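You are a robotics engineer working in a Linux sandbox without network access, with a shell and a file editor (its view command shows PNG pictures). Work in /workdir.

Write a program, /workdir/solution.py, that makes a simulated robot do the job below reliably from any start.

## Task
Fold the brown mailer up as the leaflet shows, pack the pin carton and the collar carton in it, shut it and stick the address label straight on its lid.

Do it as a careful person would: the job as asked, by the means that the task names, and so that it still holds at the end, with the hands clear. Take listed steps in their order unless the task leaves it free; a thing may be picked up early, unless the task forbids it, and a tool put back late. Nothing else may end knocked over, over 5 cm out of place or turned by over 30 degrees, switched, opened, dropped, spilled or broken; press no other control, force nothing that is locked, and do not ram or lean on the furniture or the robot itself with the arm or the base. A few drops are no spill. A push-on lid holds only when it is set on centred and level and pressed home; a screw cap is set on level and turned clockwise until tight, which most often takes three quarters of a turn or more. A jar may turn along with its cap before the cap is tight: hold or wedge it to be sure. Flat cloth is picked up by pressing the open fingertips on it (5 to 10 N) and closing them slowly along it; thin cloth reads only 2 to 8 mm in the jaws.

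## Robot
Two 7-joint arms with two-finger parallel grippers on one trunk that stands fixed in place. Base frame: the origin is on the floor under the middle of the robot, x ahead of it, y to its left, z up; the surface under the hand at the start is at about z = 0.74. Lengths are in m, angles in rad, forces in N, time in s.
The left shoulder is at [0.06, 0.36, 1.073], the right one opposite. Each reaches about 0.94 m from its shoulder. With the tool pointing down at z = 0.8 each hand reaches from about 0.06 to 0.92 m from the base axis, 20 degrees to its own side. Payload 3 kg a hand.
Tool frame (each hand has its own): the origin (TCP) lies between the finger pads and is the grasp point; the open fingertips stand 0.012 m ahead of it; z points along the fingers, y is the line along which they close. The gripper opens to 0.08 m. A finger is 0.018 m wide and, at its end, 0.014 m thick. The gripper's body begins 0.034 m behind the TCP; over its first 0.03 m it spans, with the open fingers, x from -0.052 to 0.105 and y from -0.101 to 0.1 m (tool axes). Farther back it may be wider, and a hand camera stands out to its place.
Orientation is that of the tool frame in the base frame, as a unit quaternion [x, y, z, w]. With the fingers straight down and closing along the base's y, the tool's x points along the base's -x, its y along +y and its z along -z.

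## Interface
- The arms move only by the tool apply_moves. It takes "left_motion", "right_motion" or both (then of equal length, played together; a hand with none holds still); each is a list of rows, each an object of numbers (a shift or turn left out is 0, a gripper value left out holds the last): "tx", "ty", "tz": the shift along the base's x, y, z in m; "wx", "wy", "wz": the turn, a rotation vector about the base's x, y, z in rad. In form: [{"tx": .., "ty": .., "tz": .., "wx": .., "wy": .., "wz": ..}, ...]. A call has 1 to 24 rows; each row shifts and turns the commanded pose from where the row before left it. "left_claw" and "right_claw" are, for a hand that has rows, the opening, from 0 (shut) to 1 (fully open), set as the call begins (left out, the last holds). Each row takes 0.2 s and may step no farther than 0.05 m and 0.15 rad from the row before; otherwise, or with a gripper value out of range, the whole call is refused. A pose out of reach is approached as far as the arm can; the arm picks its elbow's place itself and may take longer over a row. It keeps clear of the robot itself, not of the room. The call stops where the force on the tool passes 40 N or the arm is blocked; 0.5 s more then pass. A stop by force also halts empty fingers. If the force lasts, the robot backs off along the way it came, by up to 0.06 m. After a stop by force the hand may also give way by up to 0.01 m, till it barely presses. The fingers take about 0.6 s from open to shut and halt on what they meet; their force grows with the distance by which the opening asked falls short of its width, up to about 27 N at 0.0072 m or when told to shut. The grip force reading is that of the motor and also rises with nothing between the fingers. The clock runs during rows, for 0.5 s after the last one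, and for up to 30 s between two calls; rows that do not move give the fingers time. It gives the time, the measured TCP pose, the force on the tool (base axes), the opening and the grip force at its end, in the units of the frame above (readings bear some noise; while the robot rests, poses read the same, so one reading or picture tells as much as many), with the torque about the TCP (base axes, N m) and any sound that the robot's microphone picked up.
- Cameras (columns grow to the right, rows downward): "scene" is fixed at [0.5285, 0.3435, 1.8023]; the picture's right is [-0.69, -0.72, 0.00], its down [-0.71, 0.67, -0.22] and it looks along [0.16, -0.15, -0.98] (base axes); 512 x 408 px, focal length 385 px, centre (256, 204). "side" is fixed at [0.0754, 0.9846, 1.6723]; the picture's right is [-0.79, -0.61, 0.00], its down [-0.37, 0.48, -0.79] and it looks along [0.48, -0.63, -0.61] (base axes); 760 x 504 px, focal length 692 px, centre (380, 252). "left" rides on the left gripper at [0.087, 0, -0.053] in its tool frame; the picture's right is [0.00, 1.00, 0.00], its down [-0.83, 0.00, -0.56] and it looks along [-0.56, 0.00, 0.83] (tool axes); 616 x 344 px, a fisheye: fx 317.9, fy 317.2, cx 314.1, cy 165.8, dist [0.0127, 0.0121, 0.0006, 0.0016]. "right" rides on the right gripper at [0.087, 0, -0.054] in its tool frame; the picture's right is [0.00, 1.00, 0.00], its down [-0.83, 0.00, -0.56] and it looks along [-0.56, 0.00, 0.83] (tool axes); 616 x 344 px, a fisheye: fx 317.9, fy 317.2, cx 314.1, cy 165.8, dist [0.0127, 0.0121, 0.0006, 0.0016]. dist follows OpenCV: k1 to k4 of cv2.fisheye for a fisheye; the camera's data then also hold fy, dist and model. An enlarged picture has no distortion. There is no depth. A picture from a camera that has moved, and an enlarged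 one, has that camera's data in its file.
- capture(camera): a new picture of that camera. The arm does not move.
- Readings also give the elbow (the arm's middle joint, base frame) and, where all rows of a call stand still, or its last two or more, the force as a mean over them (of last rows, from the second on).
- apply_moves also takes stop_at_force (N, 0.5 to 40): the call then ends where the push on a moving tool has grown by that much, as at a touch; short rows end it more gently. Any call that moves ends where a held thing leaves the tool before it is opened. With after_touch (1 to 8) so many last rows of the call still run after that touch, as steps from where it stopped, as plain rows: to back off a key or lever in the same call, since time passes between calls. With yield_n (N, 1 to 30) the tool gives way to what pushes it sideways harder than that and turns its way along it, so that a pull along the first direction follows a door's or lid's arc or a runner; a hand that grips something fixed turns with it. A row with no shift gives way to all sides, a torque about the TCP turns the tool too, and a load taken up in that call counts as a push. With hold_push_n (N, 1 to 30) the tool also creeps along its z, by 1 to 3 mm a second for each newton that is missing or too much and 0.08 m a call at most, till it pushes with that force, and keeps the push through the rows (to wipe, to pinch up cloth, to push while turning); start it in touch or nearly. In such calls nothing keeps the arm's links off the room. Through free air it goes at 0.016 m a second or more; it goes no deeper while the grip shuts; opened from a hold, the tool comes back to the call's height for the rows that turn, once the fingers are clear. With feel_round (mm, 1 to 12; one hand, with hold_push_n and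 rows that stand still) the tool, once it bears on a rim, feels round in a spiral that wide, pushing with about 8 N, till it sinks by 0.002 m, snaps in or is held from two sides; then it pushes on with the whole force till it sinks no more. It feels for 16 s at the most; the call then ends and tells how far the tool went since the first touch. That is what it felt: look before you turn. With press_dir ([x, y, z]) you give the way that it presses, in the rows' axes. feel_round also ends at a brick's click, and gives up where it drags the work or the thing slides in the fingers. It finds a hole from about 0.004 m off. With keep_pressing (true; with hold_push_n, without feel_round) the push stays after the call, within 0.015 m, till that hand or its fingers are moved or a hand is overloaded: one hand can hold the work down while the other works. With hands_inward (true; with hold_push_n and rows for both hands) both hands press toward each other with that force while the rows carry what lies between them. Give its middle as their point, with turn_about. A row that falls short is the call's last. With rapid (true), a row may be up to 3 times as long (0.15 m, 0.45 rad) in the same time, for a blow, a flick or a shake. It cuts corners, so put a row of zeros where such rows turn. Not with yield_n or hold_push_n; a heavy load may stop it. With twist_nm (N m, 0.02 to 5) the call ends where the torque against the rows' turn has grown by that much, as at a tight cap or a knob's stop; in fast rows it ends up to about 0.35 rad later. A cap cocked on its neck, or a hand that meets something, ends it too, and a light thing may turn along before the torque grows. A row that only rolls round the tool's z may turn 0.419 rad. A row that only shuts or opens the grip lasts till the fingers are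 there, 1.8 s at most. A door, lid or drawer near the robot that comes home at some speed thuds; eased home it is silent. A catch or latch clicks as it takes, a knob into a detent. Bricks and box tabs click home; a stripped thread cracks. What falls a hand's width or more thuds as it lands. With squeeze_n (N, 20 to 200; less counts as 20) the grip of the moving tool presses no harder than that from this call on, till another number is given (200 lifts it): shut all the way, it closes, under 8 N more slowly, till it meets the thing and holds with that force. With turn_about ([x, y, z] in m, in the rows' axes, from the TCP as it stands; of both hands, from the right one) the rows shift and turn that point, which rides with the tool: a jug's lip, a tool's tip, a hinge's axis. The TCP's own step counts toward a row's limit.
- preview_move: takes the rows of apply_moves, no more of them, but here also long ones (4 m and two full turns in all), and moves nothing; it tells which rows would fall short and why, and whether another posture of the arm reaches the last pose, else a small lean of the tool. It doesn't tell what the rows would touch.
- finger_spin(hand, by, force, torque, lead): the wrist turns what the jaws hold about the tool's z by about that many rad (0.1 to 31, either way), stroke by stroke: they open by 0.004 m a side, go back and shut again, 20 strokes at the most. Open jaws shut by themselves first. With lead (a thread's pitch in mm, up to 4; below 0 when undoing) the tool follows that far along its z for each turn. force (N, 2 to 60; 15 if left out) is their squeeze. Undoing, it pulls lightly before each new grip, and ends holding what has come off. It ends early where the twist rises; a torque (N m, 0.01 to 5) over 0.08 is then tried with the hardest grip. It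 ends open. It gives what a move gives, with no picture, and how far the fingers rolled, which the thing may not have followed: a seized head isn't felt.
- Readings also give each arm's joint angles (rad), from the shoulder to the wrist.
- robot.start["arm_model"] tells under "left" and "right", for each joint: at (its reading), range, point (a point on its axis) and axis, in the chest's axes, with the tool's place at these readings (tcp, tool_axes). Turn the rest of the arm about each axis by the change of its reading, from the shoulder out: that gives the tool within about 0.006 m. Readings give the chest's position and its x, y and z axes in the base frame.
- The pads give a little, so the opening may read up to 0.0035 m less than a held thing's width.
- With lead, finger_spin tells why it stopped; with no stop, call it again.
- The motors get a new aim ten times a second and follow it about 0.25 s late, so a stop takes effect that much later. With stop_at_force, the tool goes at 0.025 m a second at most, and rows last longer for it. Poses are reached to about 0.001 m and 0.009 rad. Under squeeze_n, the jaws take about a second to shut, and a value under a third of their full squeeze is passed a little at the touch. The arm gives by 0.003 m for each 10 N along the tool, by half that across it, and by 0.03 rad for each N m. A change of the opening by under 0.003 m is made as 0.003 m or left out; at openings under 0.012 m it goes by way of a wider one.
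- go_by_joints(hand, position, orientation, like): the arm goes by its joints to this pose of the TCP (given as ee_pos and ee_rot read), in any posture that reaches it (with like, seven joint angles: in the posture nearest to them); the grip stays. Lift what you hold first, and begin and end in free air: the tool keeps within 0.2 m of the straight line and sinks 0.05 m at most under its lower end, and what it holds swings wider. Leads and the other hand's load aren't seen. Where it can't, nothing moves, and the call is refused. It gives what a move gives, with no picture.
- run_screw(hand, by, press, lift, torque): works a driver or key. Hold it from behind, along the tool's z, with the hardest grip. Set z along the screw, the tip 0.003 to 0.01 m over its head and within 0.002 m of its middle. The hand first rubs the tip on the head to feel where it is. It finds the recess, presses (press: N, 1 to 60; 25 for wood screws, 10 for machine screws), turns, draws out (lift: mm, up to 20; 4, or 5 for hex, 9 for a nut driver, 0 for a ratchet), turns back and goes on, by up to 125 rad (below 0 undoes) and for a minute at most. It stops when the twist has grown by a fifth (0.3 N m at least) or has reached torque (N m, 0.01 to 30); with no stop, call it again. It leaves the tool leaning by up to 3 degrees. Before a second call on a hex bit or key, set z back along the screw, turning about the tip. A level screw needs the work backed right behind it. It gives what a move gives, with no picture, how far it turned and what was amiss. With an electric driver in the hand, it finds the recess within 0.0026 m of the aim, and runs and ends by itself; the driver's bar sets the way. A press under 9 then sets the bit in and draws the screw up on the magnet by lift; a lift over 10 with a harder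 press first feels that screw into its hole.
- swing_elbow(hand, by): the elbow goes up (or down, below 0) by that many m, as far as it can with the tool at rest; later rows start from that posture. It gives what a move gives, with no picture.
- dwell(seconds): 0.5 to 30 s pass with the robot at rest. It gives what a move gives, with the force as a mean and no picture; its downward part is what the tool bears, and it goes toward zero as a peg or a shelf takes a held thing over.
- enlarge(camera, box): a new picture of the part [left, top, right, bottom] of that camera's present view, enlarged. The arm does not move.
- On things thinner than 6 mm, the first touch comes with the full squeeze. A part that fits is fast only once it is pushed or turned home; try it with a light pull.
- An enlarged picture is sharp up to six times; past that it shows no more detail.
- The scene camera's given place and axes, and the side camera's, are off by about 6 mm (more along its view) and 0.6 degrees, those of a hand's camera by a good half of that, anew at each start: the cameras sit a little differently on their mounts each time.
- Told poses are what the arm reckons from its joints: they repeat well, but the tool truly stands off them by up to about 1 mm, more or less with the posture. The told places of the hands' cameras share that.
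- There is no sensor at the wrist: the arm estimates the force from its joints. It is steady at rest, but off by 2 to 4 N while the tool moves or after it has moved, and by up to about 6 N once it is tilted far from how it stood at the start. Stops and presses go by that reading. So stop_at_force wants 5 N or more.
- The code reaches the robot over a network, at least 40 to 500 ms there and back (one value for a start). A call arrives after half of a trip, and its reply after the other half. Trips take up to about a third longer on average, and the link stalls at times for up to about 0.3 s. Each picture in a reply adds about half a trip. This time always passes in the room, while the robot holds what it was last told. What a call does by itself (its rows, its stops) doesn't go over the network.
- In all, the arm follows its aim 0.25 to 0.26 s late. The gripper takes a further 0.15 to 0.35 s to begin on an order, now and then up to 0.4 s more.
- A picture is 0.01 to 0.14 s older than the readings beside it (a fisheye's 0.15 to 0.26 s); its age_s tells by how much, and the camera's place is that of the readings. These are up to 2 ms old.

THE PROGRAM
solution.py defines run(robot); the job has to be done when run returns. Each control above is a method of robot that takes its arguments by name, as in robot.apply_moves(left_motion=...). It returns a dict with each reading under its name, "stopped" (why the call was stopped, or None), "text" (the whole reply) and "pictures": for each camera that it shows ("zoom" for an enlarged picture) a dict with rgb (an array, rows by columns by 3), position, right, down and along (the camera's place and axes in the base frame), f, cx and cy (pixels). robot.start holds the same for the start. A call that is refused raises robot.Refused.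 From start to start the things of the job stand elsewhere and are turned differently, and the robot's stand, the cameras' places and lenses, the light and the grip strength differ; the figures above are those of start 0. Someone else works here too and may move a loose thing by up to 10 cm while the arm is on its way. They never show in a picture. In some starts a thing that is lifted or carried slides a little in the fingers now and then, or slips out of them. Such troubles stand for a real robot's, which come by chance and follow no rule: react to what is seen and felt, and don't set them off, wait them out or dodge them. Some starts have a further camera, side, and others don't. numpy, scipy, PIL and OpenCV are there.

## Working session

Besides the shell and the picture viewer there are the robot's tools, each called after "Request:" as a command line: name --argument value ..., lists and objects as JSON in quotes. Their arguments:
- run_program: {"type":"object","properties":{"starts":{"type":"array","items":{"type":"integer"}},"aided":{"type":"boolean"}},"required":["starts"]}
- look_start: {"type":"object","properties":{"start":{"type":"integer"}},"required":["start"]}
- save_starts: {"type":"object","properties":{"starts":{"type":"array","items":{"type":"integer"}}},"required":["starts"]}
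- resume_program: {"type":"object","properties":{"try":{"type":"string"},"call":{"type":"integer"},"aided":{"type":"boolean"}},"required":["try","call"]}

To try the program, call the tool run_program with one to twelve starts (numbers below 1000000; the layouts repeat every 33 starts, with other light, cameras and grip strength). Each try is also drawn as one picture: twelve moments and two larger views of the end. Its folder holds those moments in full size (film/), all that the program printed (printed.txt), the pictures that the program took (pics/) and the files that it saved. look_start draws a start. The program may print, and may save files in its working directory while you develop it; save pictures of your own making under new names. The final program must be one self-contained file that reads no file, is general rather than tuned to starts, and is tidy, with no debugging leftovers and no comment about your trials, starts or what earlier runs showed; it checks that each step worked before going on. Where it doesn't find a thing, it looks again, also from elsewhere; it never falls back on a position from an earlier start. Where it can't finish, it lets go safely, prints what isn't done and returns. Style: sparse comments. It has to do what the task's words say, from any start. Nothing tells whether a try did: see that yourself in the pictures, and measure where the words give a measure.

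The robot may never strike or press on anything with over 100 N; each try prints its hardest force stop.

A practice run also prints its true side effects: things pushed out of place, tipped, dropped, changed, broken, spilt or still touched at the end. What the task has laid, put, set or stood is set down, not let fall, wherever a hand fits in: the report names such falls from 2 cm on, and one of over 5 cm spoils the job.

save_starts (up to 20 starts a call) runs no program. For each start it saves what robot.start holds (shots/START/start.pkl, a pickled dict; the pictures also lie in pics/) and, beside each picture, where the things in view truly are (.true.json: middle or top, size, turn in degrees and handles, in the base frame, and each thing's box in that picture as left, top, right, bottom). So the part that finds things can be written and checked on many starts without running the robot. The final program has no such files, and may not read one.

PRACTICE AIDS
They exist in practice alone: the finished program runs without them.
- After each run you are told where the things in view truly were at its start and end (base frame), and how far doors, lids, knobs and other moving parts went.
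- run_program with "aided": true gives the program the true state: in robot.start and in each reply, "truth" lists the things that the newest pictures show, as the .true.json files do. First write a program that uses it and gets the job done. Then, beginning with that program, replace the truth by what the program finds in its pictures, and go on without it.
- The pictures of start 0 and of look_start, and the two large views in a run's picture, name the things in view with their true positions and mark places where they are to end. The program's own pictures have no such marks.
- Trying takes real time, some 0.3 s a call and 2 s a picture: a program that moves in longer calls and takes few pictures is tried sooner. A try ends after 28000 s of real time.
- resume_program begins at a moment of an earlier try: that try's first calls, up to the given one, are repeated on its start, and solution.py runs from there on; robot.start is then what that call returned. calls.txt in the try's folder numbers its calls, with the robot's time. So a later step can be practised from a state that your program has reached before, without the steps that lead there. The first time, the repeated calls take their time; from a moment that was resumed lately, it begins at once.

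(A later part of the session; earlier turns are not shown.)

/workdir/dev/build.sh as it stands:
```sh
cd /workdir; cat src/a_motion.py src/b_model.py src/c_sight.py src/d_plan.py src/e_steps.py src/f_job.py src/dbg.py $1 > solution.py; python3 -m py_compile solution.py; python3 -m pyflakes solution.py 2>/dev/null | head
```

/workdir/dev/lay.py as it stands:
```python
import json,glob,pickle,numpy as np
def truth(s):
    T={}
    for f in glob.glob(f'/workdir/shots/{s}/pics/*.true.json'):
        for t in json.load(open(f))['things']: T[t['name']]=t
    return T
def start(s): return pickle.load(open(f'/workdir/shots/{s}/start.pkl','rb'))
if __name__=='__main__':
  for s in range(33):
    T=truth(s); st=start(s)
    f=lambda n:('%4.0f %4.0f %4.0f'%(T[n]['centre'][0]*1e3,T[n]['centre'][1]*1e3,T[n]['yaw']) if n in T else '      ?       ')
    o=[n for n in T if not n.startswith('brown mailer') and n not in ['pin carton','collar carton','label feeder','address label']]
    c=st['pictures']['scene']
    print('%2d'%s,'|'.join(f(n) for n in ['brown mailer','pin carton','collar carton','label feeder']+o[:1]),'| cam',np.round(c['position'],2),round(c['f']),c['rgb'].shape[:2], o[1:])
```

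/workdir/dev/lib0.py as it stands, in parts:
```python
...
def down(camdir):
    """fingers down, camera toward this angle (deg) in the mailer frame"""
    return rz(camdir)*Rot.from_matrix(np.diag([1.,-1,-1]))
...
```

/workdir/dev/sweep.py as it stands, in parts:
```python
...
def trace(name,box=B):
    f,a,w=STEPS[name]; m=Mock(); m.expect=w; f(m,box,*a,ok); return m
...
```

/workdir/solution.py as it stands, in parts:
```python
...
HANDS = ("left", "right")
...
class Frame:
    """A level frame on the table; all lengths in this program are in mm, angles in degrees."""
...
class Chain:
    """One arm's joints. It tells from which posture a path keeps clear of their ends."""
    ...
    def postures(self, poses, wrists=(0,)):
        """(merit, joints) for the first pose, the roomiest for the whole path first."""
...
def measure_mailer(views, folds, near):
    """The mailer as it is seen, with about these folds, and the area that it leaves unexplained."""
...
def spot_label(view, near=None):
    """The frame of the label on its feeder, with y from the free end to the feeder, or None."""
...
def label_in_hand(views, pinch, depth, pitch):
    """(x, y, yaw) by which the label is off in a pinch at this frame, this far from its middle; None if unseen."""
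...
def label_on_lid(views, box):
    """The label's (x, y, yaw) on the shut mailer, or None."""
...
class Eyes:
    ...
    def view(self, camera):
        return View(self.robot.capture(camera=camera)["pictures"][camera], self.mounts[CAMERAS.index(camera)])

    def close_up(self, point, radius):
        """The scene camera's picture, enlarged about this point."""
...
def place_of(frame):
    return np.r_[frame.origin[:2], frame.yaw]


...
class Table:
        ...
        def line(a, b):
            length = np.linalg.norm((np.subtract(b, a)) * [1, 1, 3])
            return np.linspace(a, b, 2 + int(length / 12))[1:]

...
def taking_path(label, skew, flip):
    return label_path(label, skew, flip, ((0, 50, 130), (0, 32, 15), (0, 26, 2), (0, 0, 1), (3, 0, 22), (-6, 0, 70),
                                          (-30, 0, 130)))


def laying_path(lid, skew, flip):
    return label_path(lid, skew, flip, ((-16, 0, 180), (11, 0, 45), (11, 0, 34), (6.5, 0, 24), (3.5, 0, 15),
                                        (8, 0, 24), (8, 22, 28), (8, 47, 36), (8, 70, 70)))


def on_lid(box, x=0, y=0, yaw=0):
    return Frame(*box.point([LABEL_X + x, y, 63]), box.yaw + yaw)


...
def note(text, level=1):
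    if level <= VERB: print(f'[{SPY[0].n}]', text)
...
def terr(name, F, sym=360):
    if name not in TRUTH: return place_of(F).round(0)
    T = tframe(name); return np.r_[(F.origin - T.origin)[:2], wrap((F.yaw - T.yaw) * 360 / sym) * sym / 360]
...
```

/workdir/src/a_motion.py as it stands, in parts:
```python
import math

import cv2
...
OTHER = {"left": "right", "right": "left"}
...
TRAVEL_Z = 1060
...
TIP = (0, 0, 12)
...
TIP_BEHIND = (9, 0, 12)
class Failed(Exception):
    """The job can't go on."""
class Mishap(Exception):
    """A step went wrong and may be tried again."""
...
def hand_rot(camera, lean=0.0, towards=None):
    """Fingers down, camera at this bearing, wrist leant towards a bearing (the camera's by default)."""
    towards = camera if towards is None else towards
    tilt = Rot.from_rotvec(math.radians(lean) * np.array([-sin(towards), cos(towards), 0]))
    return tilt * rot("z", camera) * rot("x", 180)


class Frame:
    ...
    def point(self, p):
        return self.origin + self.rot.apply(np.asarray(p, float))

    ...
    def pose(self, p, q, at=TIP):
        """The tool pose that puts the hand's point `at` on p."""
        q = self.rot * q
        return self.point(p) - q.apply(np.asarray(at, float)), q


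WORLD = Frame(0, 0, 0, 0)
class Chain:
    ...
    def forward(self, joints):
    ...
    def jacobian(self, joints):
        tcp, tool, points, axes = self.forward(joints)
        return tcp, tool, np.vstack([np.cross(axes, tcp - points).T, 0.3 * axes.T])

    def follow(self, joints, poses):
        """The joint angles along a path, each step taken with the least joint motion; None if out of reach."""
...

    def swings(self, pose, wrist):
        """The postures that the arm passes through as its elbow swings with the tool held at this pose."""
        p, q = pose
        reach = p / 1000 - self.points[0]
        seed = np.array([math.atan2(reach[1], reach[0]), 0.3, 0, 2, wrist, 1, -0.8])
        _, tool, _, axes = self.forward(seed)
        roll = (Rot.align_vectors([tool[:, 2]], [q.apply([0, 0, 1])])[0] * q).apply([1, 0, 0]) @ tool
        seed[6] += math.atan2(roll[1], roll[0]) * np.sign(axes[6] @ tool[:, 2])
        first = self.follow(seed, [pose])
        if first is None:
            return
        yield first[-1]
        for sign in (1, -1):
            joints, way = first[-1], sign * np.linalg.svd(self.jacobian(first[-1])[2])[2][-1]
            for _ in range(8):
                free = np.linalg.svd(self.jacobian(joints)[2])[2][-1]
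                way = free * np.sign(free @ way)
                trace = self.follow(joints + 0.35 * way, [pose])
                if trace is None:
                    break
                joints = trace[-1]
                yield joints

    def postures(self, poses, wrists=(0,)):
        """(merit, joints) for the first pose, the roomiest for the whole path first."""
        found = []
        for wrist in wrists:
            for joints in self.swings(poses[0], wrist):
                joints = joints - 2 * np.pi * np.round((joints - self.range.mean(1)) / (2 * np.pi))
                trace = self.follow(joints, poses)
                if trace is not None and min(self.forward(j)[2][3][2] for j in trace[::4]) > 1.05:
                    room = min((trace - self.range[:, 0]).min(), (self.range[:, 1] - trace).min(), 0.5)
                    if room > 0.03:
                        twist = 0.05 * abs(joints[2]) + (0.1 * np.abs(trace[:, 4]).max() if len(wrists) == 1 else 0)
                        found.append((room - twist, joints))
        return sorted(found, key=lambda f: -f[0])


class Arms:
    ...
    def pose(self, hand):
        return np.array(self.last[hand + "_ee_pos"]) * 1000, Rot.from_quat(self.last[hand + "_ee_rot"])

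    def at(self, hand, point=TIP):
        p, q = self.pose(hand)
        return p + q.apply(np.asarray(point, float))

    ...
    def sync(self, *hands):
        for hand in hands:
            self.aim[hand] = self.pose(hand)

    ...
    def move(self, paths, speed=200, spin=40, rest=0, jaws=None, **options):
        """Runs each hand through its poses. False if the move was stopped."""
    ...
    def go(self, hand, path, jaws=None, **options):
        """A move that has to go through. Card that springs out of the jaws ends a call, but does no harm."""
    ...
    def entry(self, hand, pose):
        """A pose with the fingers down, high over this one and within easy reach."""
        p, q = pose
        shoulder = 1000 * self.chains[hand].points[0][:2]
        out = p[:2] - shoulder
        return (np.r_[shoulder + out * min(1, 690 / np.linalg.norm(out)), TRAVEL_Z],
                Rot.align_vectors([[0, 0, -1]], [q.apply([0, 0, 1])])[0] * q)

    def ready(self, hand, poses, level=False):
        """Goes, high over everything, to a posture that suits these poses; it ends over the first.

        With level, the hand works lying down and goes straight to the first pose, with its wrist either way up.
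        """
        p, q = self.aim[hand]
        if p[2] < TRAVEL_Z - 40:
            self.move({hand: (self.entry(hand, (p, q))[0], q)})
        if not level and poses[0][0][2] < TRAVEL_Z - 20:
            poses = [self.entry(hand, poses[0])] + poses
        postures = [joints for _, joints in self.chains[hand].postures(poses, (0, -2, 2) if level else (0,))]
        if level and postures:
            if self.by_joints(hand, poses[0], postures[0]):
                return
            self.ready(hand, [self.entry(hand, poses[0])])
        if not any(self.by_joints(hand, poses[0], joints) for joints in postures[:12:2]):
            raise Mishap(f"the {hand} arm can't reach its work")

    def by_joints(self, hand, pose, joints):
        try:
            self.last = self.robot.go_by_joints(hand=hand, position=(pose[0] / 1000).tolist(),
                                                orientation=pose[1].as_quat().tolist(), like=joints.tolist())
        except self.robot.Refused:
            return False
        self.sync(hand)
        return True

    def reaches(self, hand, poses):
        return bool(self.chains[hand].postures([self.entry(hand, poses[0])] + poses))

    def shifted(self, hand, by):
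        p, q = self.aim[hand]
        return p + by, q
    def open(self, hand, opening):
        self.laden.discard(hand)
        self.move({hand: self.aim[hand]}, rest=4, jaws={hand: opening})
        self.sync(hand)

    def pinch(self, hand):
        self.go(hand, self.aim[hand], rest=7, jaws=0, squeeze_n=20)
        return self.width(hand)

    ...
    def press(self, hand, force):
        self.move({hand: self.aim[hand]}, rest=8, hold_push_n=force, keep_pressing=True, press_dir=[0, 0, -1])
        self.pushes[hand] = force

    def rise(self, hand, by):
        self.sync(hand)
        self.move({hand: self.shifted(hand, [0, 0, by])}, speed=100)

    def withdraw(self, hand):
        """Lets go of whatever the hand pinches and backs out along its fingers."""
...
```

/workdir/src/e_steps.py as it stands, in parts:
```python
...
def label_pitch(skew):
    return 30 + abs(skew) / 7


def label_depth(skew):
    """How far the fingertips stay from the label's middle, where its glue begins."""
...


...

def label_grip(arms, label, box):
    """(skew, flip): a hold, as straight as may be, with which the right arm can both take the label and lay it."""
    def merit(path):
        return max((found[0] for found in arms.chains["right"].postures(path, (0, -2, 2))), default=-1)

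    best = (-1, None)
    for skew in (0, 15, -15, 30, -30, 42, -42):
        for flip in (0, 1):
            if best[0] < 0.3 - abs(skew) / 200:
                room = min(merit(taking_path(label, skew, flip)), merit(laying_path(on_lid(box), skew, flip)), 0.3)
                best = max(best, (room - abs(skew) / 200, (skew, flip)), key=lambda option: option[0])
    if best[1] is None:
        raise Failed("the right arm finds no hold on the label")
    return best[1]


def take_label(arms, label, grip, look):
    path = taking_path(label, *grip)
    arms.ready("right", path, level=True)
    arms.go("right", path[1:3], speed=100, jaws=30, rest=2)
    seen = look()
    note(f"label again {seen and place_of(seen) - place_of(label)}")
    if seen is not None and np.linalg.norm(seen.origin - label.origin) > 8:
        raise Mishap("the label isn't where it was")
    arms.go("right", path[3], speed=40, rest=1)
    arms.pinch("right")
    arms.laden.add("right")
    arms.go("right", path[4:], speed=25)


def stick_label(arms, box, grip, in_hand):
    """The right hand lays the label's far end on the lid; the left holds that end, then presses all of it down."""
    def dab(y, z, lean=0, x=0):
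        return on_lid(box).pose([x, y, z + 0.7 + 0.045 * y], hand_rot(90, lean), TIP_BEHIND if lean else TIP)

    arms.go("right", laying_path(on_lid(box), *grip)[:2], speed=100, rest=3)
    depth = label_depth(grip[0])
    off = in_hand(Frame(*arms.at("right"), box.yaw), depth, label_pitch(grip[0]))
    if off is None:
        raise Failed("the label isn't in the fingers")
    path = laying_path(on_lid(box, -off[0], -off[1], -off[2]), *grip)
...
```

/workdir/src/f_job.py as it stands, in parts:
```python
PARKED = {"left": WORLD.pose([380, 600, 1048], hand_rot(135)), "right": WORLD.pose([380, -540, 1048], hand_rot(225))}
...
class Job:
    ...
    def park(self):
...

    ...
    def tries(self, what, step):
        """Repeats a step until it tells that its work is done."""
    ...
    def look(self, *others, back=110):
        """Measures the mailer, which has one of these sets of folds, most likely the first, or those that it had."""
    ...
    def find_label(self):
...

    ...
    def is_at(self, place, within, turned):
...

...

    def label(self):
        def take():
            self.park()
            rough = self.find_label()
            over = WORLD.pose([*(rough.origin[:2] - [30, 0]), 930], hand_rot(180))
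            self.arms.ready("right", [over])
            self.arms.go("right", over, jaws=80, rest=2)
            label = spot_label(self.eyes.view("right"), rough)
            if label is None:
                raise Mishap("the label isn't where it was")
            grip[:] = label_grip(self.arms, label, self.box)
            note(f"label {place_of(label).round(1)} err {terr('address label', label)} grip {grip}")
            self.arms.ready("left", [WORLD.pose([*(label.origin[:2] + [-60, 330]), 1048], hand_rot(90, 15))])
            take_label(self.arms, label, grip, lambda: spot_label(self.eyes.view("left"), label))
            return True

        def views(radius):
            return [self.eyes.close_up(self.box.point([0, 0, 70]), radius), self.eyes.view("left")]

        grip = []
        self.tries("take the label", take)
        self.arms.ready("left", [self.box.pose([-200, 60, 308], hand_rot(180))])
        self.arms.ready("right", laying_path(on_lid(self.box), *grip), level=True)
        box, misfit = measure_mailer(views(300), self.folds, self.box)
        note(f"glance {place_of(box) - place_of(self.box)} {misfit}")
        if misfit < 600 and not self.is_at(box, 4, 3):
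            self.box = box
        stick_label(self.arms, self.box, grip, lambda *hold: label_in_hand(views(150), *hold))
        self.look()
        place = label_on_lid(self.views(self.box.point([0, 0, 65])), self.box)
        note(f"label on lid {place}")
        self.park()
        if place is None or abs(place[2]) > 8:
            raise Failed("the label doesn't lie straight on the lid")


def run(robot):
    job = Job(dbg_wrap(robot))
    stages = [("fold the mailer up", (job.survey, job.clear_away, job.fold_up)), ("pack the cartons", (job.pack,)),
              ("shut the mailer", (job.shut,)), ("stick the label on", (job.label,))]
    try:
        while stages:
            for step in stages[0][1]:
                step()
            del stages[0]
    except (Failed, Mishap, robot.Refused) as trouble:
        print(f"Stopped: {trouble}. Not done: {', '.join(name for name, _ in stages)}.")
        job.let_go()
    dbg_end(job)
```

```bash
cd /workdir; for s in 8 1 13 22 17 20; do echo == $s; grep -v '^[ .]*$' runs/054_start$s/printed.txt | grep -v 'heard\|look t\|edge \|\] \(raise\|turn\|roll\|fold\|shut\) [a-z ]*$\|inside\|survey\|bw=\|end pin\|end coll' | cut -c1-150 | uniq -f 1 | tail -16; done
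```

```text
== 8
[409] in hand [-1.7  0.8 -1.4] 80
[439] in hand [-0.4  0.1  0.4] 80
[534]   STOPPED ['shut_lid'] stopped in row 13 (left hand): the held thing left the tool; the commanded pose is now the measured one
[557] label [ 575.1 -244.7  -89.8] err [-0.9  0.3  0.2] grip [-15, 0]
[562] label again [ 0.8 -1.1 -0.6]
[569]   REFUSED go_by_joints right [0.5, 0.12, 0.99] it found no way there; nothing moved
[570]   REFUSED go_by_joints right [0.5, 0.12, 1.06] it found no way there; nothing moved
Stopped: the right arm can't reach its work. Not done: stick the label on.
[576] end address label [384. -22. 296.] yaw -2.0 tilt 37
[576] end t=1377
== 1
[502] in hand [ 1.3 -1.7  1. ] 110
[619] label [ 436.5 -372.7  -85.8] err [0.5 0.3 0.2] grip [15, 1]
[622]   REFUSED go_by_joints right [0.35, -0.39, 0.95] it found no way there; nothing moved
[625] take the label: the right arm can't reach its work
[631] label [ 436.8 -372.7  -86.2] err [ 0.8  0.3 -0.2] grip [15, 1]
[634]   REFUSED go_by_joints right [0.35, -0.39, 0.95] it found no way there; nothing moved
[637] take the label: the right arm can't reach its work
[643] label [ 436.6 -372.8  -85.8] err [0.6 0.2 0.2] grip [15, 1]
[646]   REFUSED go_by_joints right [0.35, -0.39, 0.95] it found no way there; nothing moved
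[649] take the label: the right arm can't reach its work
[655] label [ 436.7 -372.7  -85.8] err [0.7 0.3 0.2] grip [15, 1]
[658]   REFUSED go_by_joints right [0.35, -0.39, 0.95] it found no way there; nothing moved
[661] take the label: the right arm can't reach its work
Stopped: couldn't take the label. Not done: stick the label on.
[662] end address label [ 426. -129.   75.] yaw 1.0 tilt 0
[662] end t=1389
== 13
[404] in hand [-0.8  0.4  0.7] 110
[434] in hand [ 0.6 -2.2  1.1] 80
[551] label [ 482.3 -362.4  -50. ] err [1.3 0.6 0. ] grip [15, 1]
[556] label again [-0.3  0.1 -0.5]
[563]   REFUSED go_by_joints right [0.48, 0.07, 0.99] it found no way there; nothing moved
[564]   REFUSED go_by_joints right [0.48, 0.07, 1.06] it found no way there; nothing moved
[566]   REFUSED go_by_joints right [0.48, 0.07, 0.99] it found no way there; nothing moved
Stopped: the right arm can't reach its work. Not done: stick the label on.
[572] end address label [ 28. -51. 283.] yaw 9.0 tilt 90
[572] end t=1193
== 22
[415]   STOPPED ['seat_tab'] stopped in row 8 (left hand): the held thing left the tool; the commanded pose is now the measured one
[457] in hand [-0.5 -1.6  1.8] 125
[494] in hand [ 1.5 -2.   2.5] 110
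[589]   STOPPED ['shut_lid'] stopped in row 14 (left hand): the held thing left the tool; the commanded pose is now the measured one
[612] label [ 608.7 -156.2  -75.1] err [ 0.7 -0.2 -0.1] grip [-15, 0]
[617] label again [-0.6  1.1  0.1]
[619]   STOPPED ['pinch'] stopped in row 1 (right hand): the force on the tool passed its limit at 40 N (the readings are from after the
[619] take the label: the right hand was stopped
[628] label [ 604.  -157.2  -74.8] err [-0.  -0.2  0.2] grip [-15, 0]
[633] label again [-0.2  1.3 -0.1]
[642] glance [ 1.5  0.7 -0.3] 0.0
[645] label in hand [ 1.4  3.7  1.2 35.4] 400
[656]   STOPPED ['stick_label'] stopped in row 5 (left hand): the force on the tool passed its limit at 40 N (the readings are from after the 
Stopped: the left hand was stopped. Not done: stick the label on.
[659] end address label [16.  1. 64.] yaw -1.0 tilt 2
[659] end t=1479
== 17
[408] in hand [-0.1 -0.2  3.1] 60
[438] in hand [ 2.5 -1.   4.7] 90
[555] label [ 762.4 -335.6  -82.6] err [ 1.4 -0.6  0.4] grip [-30, 0]
[560] label again [0.2 1.4 1.9]
[569] glance [ 2.1  0.3 -0.2] 0.0
[572] label in hand [-1.   0.8  0.1 37.1] 355
[583]   STOPPED ['stick_label'] stopped in row 5 (left hand): the force on the tool passed its limit at 40 N (the readings are from after the 
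Stopped: the left hand was stopped. Not done: stick the label on.
[586] end address label [16.  0. 64.] yaw 0.0 tilt 3
[586] end t=1269
== 20
[35]   STOPPED ['fetch_carton'] stopped in row 11 (left hand): the held thing left the tool; the commanded pose is now the measured one
[35] set the pin carton aside: the left hand was stopped
[448] in hand [ 0.3 -1.6  1.3] 75
[476]   STOPPED ['fetch_carton'] stopped in row 7 (left hand): the held thing left the tool; the commanded pose is now the measured one
[476] pack the collar carton: the left hand was stopped
[500] in hand [ 1.1 -2.6  2.3] 85
[595]   STOPPED ['shut_lid'] stopped in row 14 (left hand): the held thing left the tool; the commanded pose is now the measured one
[618] label [ 599.1 -353.8  -54.5] err [ 1.1 -0.8  0.5] grip [0, 1]
[623] label again [-0.6  2.3 -0.1]
[630]   REFUSED go_by_joints right [0.48, 0.02, 0.99] it found no way there; nothing moved
[631]   REFUSED go_by_joints right [0.48, 0.02, 1.06] it found no way there; nothing moved
[633]   REFUSED go_by_joints right [0.48, 0.02, 0.99] it found no way there; nothing moved
Stopped: the right arm can't reach its work. Not done: stick the label on.
[639] end address label [ 18. -51. 283.] yaw 1.0 tilt 90
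[639] end t=1368
```

```bash
cd /workdir; cat > dev/lab3.py <<'EOF'
import sys; sys.path.insert(0,'/workdir'); sys.path.insert(0,'/workdir/dev')
from solution import *
import lay, time
def best(ch,path):
    P=ch.postures(path,(0,-2,2))
    if not P: return '   . '
    m,j=P[0]; return f"{m*100:4.0f}{'-' if j[4]<-1 else '+' if j[4]>1 else 'o'}"
st=lay.start(0); C={h:Chain(st,h) for h in HANDS}
for s in range(int(sys.argv[1]),33,2):
    T=lay.truth(s); c=np.array(T['address label']['centre'])*1000; L=Frame(*c,T['address label']['yaw'])
    box=Frame(550,max(0,c[1]+385),740,-87)
    f=lambda h,k,fl: best(C[h],taking_path(L,k,fl)+laying_path(on_lid(box),k,fl))
    print('%2d'%s,place_of(L).round(0),'R',''.join(f('right',k,0) for k in (-30,-15,0)),'| L',''.join(f('left',k,1) for k in (-15,0,15,30)),flush=True)
EOF
(python3 dev/lab3.py 0 > /tmp/a.txt & python3 dev/lab3.py 1 > /tmp/b.txt; wait); cat /tmp/a.txt /tmp/b.txt | sort -n | cut -c1-190
```

```text
 0 [ 631. -193.  -97.] R   50-  50-  41- | L    .   29-  40-  50-
 1 [ 436. -372.  -86.] R    .    .    .  | L   41-  50-   .    . 
 2 [ 787. -199.  -61.] R   34-  -0-   8- | L    .    .    .    . 
 3 [ 710. -268.  -66.] R   27-   .    2+ | L    .    .    .    . 
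 4 [ 648. -369.  -87.] R   47-  11-   .  | L    .    .    .    . 
 5 [ 621. -199. -124.] R   50o  50-  50- | L    .   23-  41-  50-
 6 [ 675. -221.  -88.] R   50-  50-   6- | L    .   34-  45-   . 
 7 [ 671. -374. -100.] R   50-  49-   .  | L    .    .    .    . 
 8 [ 576. -245.  -90.] R   40-  34-   8- | L    6-  38-  49-   . 
 9 [ 568. -244.  -79.] R   34-  25-   .  | L    5-  38o  50-   . 
10 [ 606. -232.  -91.] R   50-  43-  14- | L    2-  36-  48-  37-
11 [ 780. -236.  -63.] R   30-  -2-   1- | L    .    .    .    . 
12 [ 609. -272.  -98.] R   50-  43-  22- | L   14-  44-  50-   . 
13 [ 481. -363.  -50.] R    .    .    .  | L    .    .    .    . 
14 [ 634. -190.  -95.] R   50-  50-  36- | L    .   29-  39-  50-
15 [ 633. -239.  -76.] R   49-  16-   .  | L    4-  37o   .    . 
16 [ 484. -216.  -73.] R   13-   7-   .  | L    .   33-  44o   . 
17 [ 761. -335.  -83.] R   50-  16-   .  | L    .    .    .    . 
18 [ 662. -328.  -76.] R   38-   .    .  | L    .    .    .    . 
19 [ 665. -298.  -72.] R   35-   .    .  | L   21-   .    .    . 
20 [ 598. -353.  -55.] R    .    .    .  | L    .    .    .    . 
21 [ 643. -321.  -81.] R   47-   7-   .  | L   27-   .    .    . 
22 [ 608. -156.  -75.] R   49-  38-   .  | L    .   24-  33-  36o
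23 [ 637. -361. -115.] R   50-  50-  44- | L   32-  37-   .    . 
24 [ 601. -253.  -61.] R   17-   .    .  | L    8-   .    .    . 
25 [ 731. -239. -102.] R   50-  50-  45- | L    5-  37-  40-   . 
26 [ 763. -416.  -82.] R   42-  -2-  -4+ | L    .    .    .    . 
27 [ 637. -387. -101.] R   50-  44-   .  | L    .    .    .    . 
28 [ 515. -244. -102.] R   36-  24-  19- | L   -3-  30-  50-  50-
29 [ 704. -220. -104.] R   50-  50-  50- | L    .   34-  45-  41-
30 [ 644. -135.  -74.] R   50-  40-   .  | L    .   22-  30-   . 
31 [ 624. -359.  -81.] R   41-   .    .  | L    .    .    .    . 
32 [ 695. -353.  -60.] R    .    .    .  | L    .    .    .    . 
```

```bash
cd /workdir; ls runs/054_start17/film; sed -n 545,586p runs/054_start17/calls.txt | tr '\n' ';'; grep 'look t' runs/054_start17/printed.txt | tail -1 | cut -c1-80
```

```text
00_0s.png
01_35s.png
02_64s.png
03_129s.png
04_204s.png
05_325s.png
06_456s.png
07_565s.png
08_710s.png
09_928s.png
10_1144s.png
11_1270s.png
545 1172.5 s go_by_joints;546 1173.7 s dwell;547 1173.8 s enlarge;548 1174.0 s capture;549 1174.2 s capture;550 1182.0 s go_by_joints;551 1183.9 s go_by_joints;552 1184.0 s capture;553 1189.3 s go_by_joints;554 1190.9 s apply_moves;555 1191.1 s capture;556 1204.0 s go_by_joints;557 1206.1 s apply_moves;558 1209.8 s go_by_joints;559 1212.2 s apply_moves;560 1212.4 s capture;561 1215.0 s apply_moves;562 1218.2 s apply_moves;563 1223.8 s apply_moves;564 1225.2 s apply_moves;565 1227.7 s go_by_joints;566 1228.9 s apply_moves;567 1231.5 s go_by_joints;568 1231.7 s enlarge;569 1231.8 s capture;570 1236.1 s apply_moves;571 1236.2 s enlarge;572 1236.4 s capture;573 1240.1 s apply_moves;574 1243.1 s go_by_joints;575 1248.3 s apply_moves;576 1250.0 s apply_moves;577 1252.5 s apply_moves;578 1254.1 s apply_moves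;579 1259.5 s apply_moves;580 1261.1 s apply_moves;581 1262.0 s apply_moves;582 1263.5 s apply_moves;583 1265.4 s apply_moves;584 1267.2 s apply_moves;585 1269.1 s apply_moves;586 1269.4 s capture;[549]   look t=1174 at [587.   5. -87.] err [ 0.2 -0.   0.1] misfit [0, 4513] bw
```

```bash
cd /workdir; cat > dev/ed.py <<'EOF'
def sub(p, pairs):
    s=open(p).read()
    for a,b in pairs:
        assert s.count(a)==1,(p,a,s.count(a))
        s=s.replace(a,b)
    open(p,'w').write(s)
def between(p, a, b, new):
    s=open(p).read(); i=s.index(a); j=s.index(b,i) if b else len(s)
    open(p,'w').write(s[:i]+new+s[j:])
EOF
python3 - <<'EOF'
import sys; sys.path.insert(0,'dev')
from ed import *
between('src/a_motion.py','    def ready(self','    def reaches(','''    def ready(self, hand, poses, level=False):
        """Goes, high over everything, to a posture that suits these poses; it ends over the first.

        With level, the hand works lying down and goes straight to the first pose, with its wrist either way up.
        """
        p, q = self.aim[hand]
        if p[2] < TRAVEL_Z - (140 if level else 40):
            self.move({hand: (self.entry(hand, (p, q))[0], q)})
        if not level and poses[0][0][2] < TRAVEL_Z - 20:
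            poses = [self.entry(hand, poses[0])] + poses
        for _, joints in self.chains[hand].postures(poses, level)[:12:2]:
            if self.by_joints(hand, poses[0], joints) or self.in_hops(hand, poses[0], joints):
                return
        raise Mishap(f"the {hand} arm can't reach its work")

    def by_joints(self, hand, pose, joints):
        try:
            self.last = self.robot.go_by_joints(hand=hand, position=(pose[0] / 1000).tolist(),
                                                orientation=pose[1].as_quat().tolist(), like=joints.tolist())
        except self.robot.Refused:
            return False
        self.sync(hand)
        return True

    def in_hops(self, hand, pose, joints):
        """Changes the posture bit by bit, so that the fingertips keep to a straight line."""
        chain, p, first = self.chains[hand], self.pose(hand)[0], np.array(self.last[hand + "_joint angles"])
        for t in np.linspace(0, 1, 3 + int(np.abs(joints - first).max() / 0.7))[1:-1]:
            self.by_joints(hand, *chain.brought_to(first + t * (joints - first), p + t * (pose[0] - p)))
        return self.by_joints(hand, pose, joints)

''')
sub('src/a_motion.py',[
('''    def swings(self, pose, wrist):''','''    def brought_to(self, joints, p):
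        """The pose and the joints once the shoulder and the elbow have brought the tool to this point."""
        for _ in range(20):
            tcp, tool, J = self.jacobian(joints)
            step = np.r_[0.5 * np.linalg.pinv(J[:3, :4], 0.02) @ (p / 1000 - tcp), 0, 0, 0]
            joints = np.clip(joints + step, self.range[:, 0] + 0.1, self.range[:, 1] - 0.1)
        return (1000 * tcp, Rot.from_matrix(tool)), joints

    def swings(self, pose, wrist):'''),
('def postures(self, poses, wrists=(0,)):','def postures(self, poses, level=False):'),
('for wrist in wrists:','for wrist in (0, -2, 2) if level else (0,):'),
('(0.1 * np.abs(trace[:, 4]).max() if len(wrists) == 1 else 0)','(0 if level else 0.1 * np.abs(trace[:, 4]).max())'),
('''        self.go(hand, self.aim[hand], rest=7, jaws=0, squeeze_n=20)
''','''        for _ in range(2):
            if self.move({hand: self.aim[hand]}, rest=7, jaws={hand: 0}, squeeze_n=20):
                break
'''),
('''[0, 0, by])}, speed=100)
''','''[0, 0, by])}, speed=100)
        self.sync(hand)
'''),
])
between('src/e_steps.py','def label_grip(',None,'''def label_grip(arms, label, box):
    """(hand, skew, flip): a hold, as straight as may be, with which one arm can both take the label and lay it."""
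    best, grip = -1, None
    for skew, hand, flip in itertools.product((0, 15, -15, 30, -30, 42, -42), HANDS[::-1], (0, 1)):
        if best < 0.3 - abs(skew) / 300:
            take = arms.chains[hand].postures(taking_path(label, skew, flip), True)
            lay = take and arms.chains[hand].postures(laying_path(on_lid(box), skew, flip), True)
            if lay:
                swing = np.abs(take[0][1] - lay[0][1]).max() > 2.5
                merit = min(take[0][0], lay[0][0], 0.3) - abs(skew) / 300 - 0.12 * swing
                if merit > best:
                    best, grip = merit, (hand, skew, flip)
    if grip is None:
        raise Failed("the arms find no hold on the label")
    return grip


def take_label(arms, label, hand, skew, flip, look):
    path, side = taking_path(label, skew, flip), arms.chains[OTHER[hand]].outward
    watching = [WORLD.pose([*(label.origin[:2] + [-60, 330 * side]), 1048], hand_rot(90 * side, 15))]
    for arm in HANDS[::-1]:
        arms.ready(arm, path if arm == hand else watching, level=arm == hand)
    arms.go(hand, path[1:3], speed=100, jaws=30, rest=2)
    seen = look(OTHER[hand])
    note(f"label again {seen and place_of(seen) - place_of(label)}")
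    if seen is not None and np.linalg.norm(seen.origin - label.origin) > 8:
        raise Mishap("the label isn't where it was")
    arms.go(hand, path[3], speed=40, rest=1)
    arms.pinch(hand)
    arms.laden.add(hand)
    arms.go(hand, path[4:], speed=25)


def carry_label(arms, box, hand, skew, flip):
    side = arms.chains[hand].outward
    watching = [box.pose([200 * side, 60, 308], hand_rot(90 - 90 * side))]
    for arm in HANDS:
        arms.ready(arm, laying_path(on_lid(box), skew, flip) if arm == hand else watching, level=arm == hand)


def dab(box, y, z, lean=0, x=0):
    return on_lid(box).pose([x, y, z + 0.7 + 0.045 * y], hand_rot(90, lean), TIP_BEHIND if lean else TIP)


def lay_label(arms, box, hand, skew, flip, in_hand):
    """One hand lays the label's far end on the lid and lets go while the other holds that end down."""
    arms.go(hand, laying_path(on_lid(box), skew, flip)[:2], speed=100, rest=3)
    off = in_hand(Frame(*arms.at(hand), box.yaw), label_depth(skew), label_pitch(skew))
    if off is None:
        raise Failed("the label isn't in the fingers")
    path = laying_path(on_lid(box, *-off), skew, flip)
    arms.go(hand, path[1:5], speed=15, rest=2)
    holder, aside = OTHER[hand], dab(box, 50, 60, 25, 150 * arms.chains[hand].outward)
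    arms.ready(holder, [aside, dab(box, 33, 0, 25)])
    arms.go(holder, [aside, dab(box, 50, 40, 25), dab(box, 33, 5, 25)], speed=100, jaws=16)
    arms.move({holder: dab(box, 33, -6, 25)}, speed=6, stop_at_force=6)
    arms.press(holder, 10)
    arms.laden.discard(hand)
    arms.go(hand, path[5], speed=20, jaws=16, rest=2)
    arms.go(hand, path[6:], speed=20)
    arms.rise(holder, 20)
    arms.go(holder, [dab(box, 50, 40, 25), aside], speed=100)


def press_label(arms, box, hand):
    arms.ready(hand, [dab(box, 29, 0), dab(box, -30, 0)])
    for y in (29, 14, -1, -16, -30):
        arms.go(hand, [dab(box, y, 15), dab(box, y, 4)], speed=80, jaws=16)
        arms.move({hand: dab(box, y, -5)}, speed=8, rest=3)
        arms.go(hand, dab(box, y, 15), speed=60)
''')
between('src/f_job.py','    def label(self):','def run(robot)','''    def label(self):
        def take():
            self.park()
            rough = self.find_label()
            over = WORLD.pose([*(rough.origin[:2] - [30, 0]), 930], hand_rot(180))
            self.arms.ready("right", [over])
            self.arms.go("right", over, jaws=80, rest=2)
            label = spot_label(self.eyes.view("right"), rough)
            if label is None:
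                raise Mishap("the label isn't where it was")
            grip[:] = label_grip(self.arms, label, self.box)
            note(f"label {place_of(label).round(1)} err {terr('address label', label)} grip {grip}")
            take_label(self.arms, label, *grip, lambda camera: spot_label(self.eyes.view(camera), label))
            return True

        def views(radius):
            return [self.eyes.close_up(self.box.point([0, 0, 70]), radius), self.eyes.view(OTHER[grip[0]])]

        grip = []
        self.tries("take the label", take)
        carry_label(self.arms, self.box, *grip)
        box, misfit = measure_mailer(views(300), self.folds, self.box)
        note(f"glance {place_of(box) - place_of(self.box)} {misfit}")
        if misfit < 600 and not self.is_at(box, 4, 3):
            self.box = box
        lay_label(self.arms, self.box, *grip, lambda *hold: label_in_hand(views(150), *hold))
        self.arms.ready(grip[0], [PARKED[grip[0]]])
        press_label(self.arms, self.box, OTHER[grip[0]])
        self.look()
        place = label_on_lid(self.views(self.box.point([0, 0, 65])), self.box)
        note(f"label on lid {place}")
        self.park()
        if place is None or abs(place[2]) > 8:
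            raise Failed("the label doesn't lie straight on the lid")


''')
sub('src/a_motion.py',[('import math\n','import itertools\nimport math\n')])
EOF
bash dev/build.sh; cat > dev/lab4.py <<'EOF'
import sys; sys.path.insert(0,'/workdir'); sys.path.insert(0,'/workdir/dev')
from solution import *
import lay, time
class A: pass
st=lay.start(0); A.chains={h:Chain(st,h) for h in HANDS}
for s in range(int(sys.argv[1]),33,2):
    T=lay.truth(s); c=np.array(T['address label']['centre'])*1000; L=Frame(*c,T['address label']['yaw'])
    box=Frame(550,max(0,c[1]+385),740,-87); t=time.time()
    h,k,f=label_grip(A,L,box); t=time.time()-t; ch=A.chains[h]
    tp=taking_path(L,k,f); lp=laying_path(on_lid(box),k,f)
    m1,j1=ch.postures(tp,True)[0]; m2,j2=ch.postures(lp,True)[0]; j1=ch.follow(j1,tp)[-1]
    low=[];off=[]
    for u in np.linspace(0,1,12):
        p=tp[-1][0]+u*(lp[0][0]-tp[-1][0]); (pp,q),j=ch.brought_to(j1+u*(j2-j1),p)
        low.append(min(1000*ch.forward(j)[2][3:,2].min(),min((pp+q.apply([x,y,-34]))[2] for x in (-52,105) for y in (-100,100)))); off.append(np.linalg.norm(pp-p))
    print('%2d'%s,h[0],k,f,f'{m1:.2f} {m2:.2f} d={np.abs(j1-j2).max():.1f} low {min(low):.0f} off {max(off):.0f} {t:.0f}s',flush=True)
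EOF
(python3 dev/lab4.py 0 > /tmp/a.txt & python3 dev/lab4.py 1 > /tmp/b.txt; wait); cat /tmp/a.txt /tmp/b.txt | sort -n | paste - - | column -t -s$'\t'
```

```text
bash: column: command not found
```

```bash
cd /workdir; cat /tmp/a.txt /tmp/b.txt | sort -n; wc -l src/*.py solution.py
```

```text
 0 r 0 0 0.41 0.49 d=0.8 low 881 off 0 1s
 1 l 0 0 0.50 0.50 d=1.2 low 881 off 0 1s
 2 r -30 0 0.34 0.50 d=1.3 low 870 off 0 7s
 3 r -30 0 0.27 0.50 d=1.3 low 870 off 0 8s
 4 r -30 0 0.49 0.50 d=0.9 low 870 off 0 6s
 5 r 0 0 0.50 0.49 d=0.6 low 881 off 0 1s
 6 l 0 0 0.50 0.34 d=1.2 low 881 off 0 2s
 7 r -15 0 0.49 0.50 d=0.8 low 877 off 0 3s
 8 l 0 0 0.50 0.40 d=2.0 low 881 off 0 2s
 9 l 0 0 0.50 0.40 d=2.1 low 881 off 0 1s
10 l 0 0 0.50 0.36 d=1.0 low 881 off 0 2s
11 r -30 0 0.30 0.50 d=1.3 low 870 off 0 9s
12 l 0 0 0.50 0.43 d=1.0 low 881 off 0 2s
13 r 15 1 0.24 0.24 d=3.6 low 877 off 0 9s
14 r 0 0 0.36 0.49 d=0.8 low 881 off 0 1s
15 l 0 0 0.50 0.38 d=1.9 low 881 off 0 1s
16 l 0 0 0.50 0.33 d=1.0 low 881 off 0 1s
17 r -30 0 0.50 0.50 d=1.0 low 870 off 0 5s
18 r -30 0 0.38 0.50 d=1.1 low 870 off 0 6s
19 r -30 0 0.35 0.50 d=1.2 low 870 off 0 6s
20 r 0 1 0.43 0.50 d=3.8 low 858 off 0 7s
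21 l -15 0 0.42 0.28 d=1.3 low 877 off 0 6s
22 l 15 0 0.50 0.33 d=1.3 low 869 off 0 3s
23 r 0 0 0.44 0.50 d=0.5 low 881 off 0 1s
24 r -42 0 0.39 0.50 d=2.3 low 864 off 0 10s
25 r 0 0 0.45 0.50 d=0.8 low 881 off 0 1s
26 r -30 0 0.42 0.50 d=1.1 low 870 off 0 5s
27 r -15 0 0.46 0.49 d=0.8 low 877 off 0 3s
28 l 0 0 0.40 0.40 d=1.5 low 881 off 0 2s
29 r 0 0 0.50 0.50 d=0.8 low 881 off 0 1s
30 l 15 0 0.50 0.38 d=2.0 low 870 off 0 3s
31 r -30 0 0.41 0.50 d=1.1 low 870 off 0 6s
32 r 0 0 0.43 0.50 d=4.2 low 881 off 0 5s
   329 src/a_motion.py
    89 src/b_model.py
   308 src/c_sight.py
    82 src/d_plan.py
    82 src/dbg.py
   549 src/e_steps.py
   285 src/f_job.py
    36 src/r.py
  1724 solution.py
  3484 total
```

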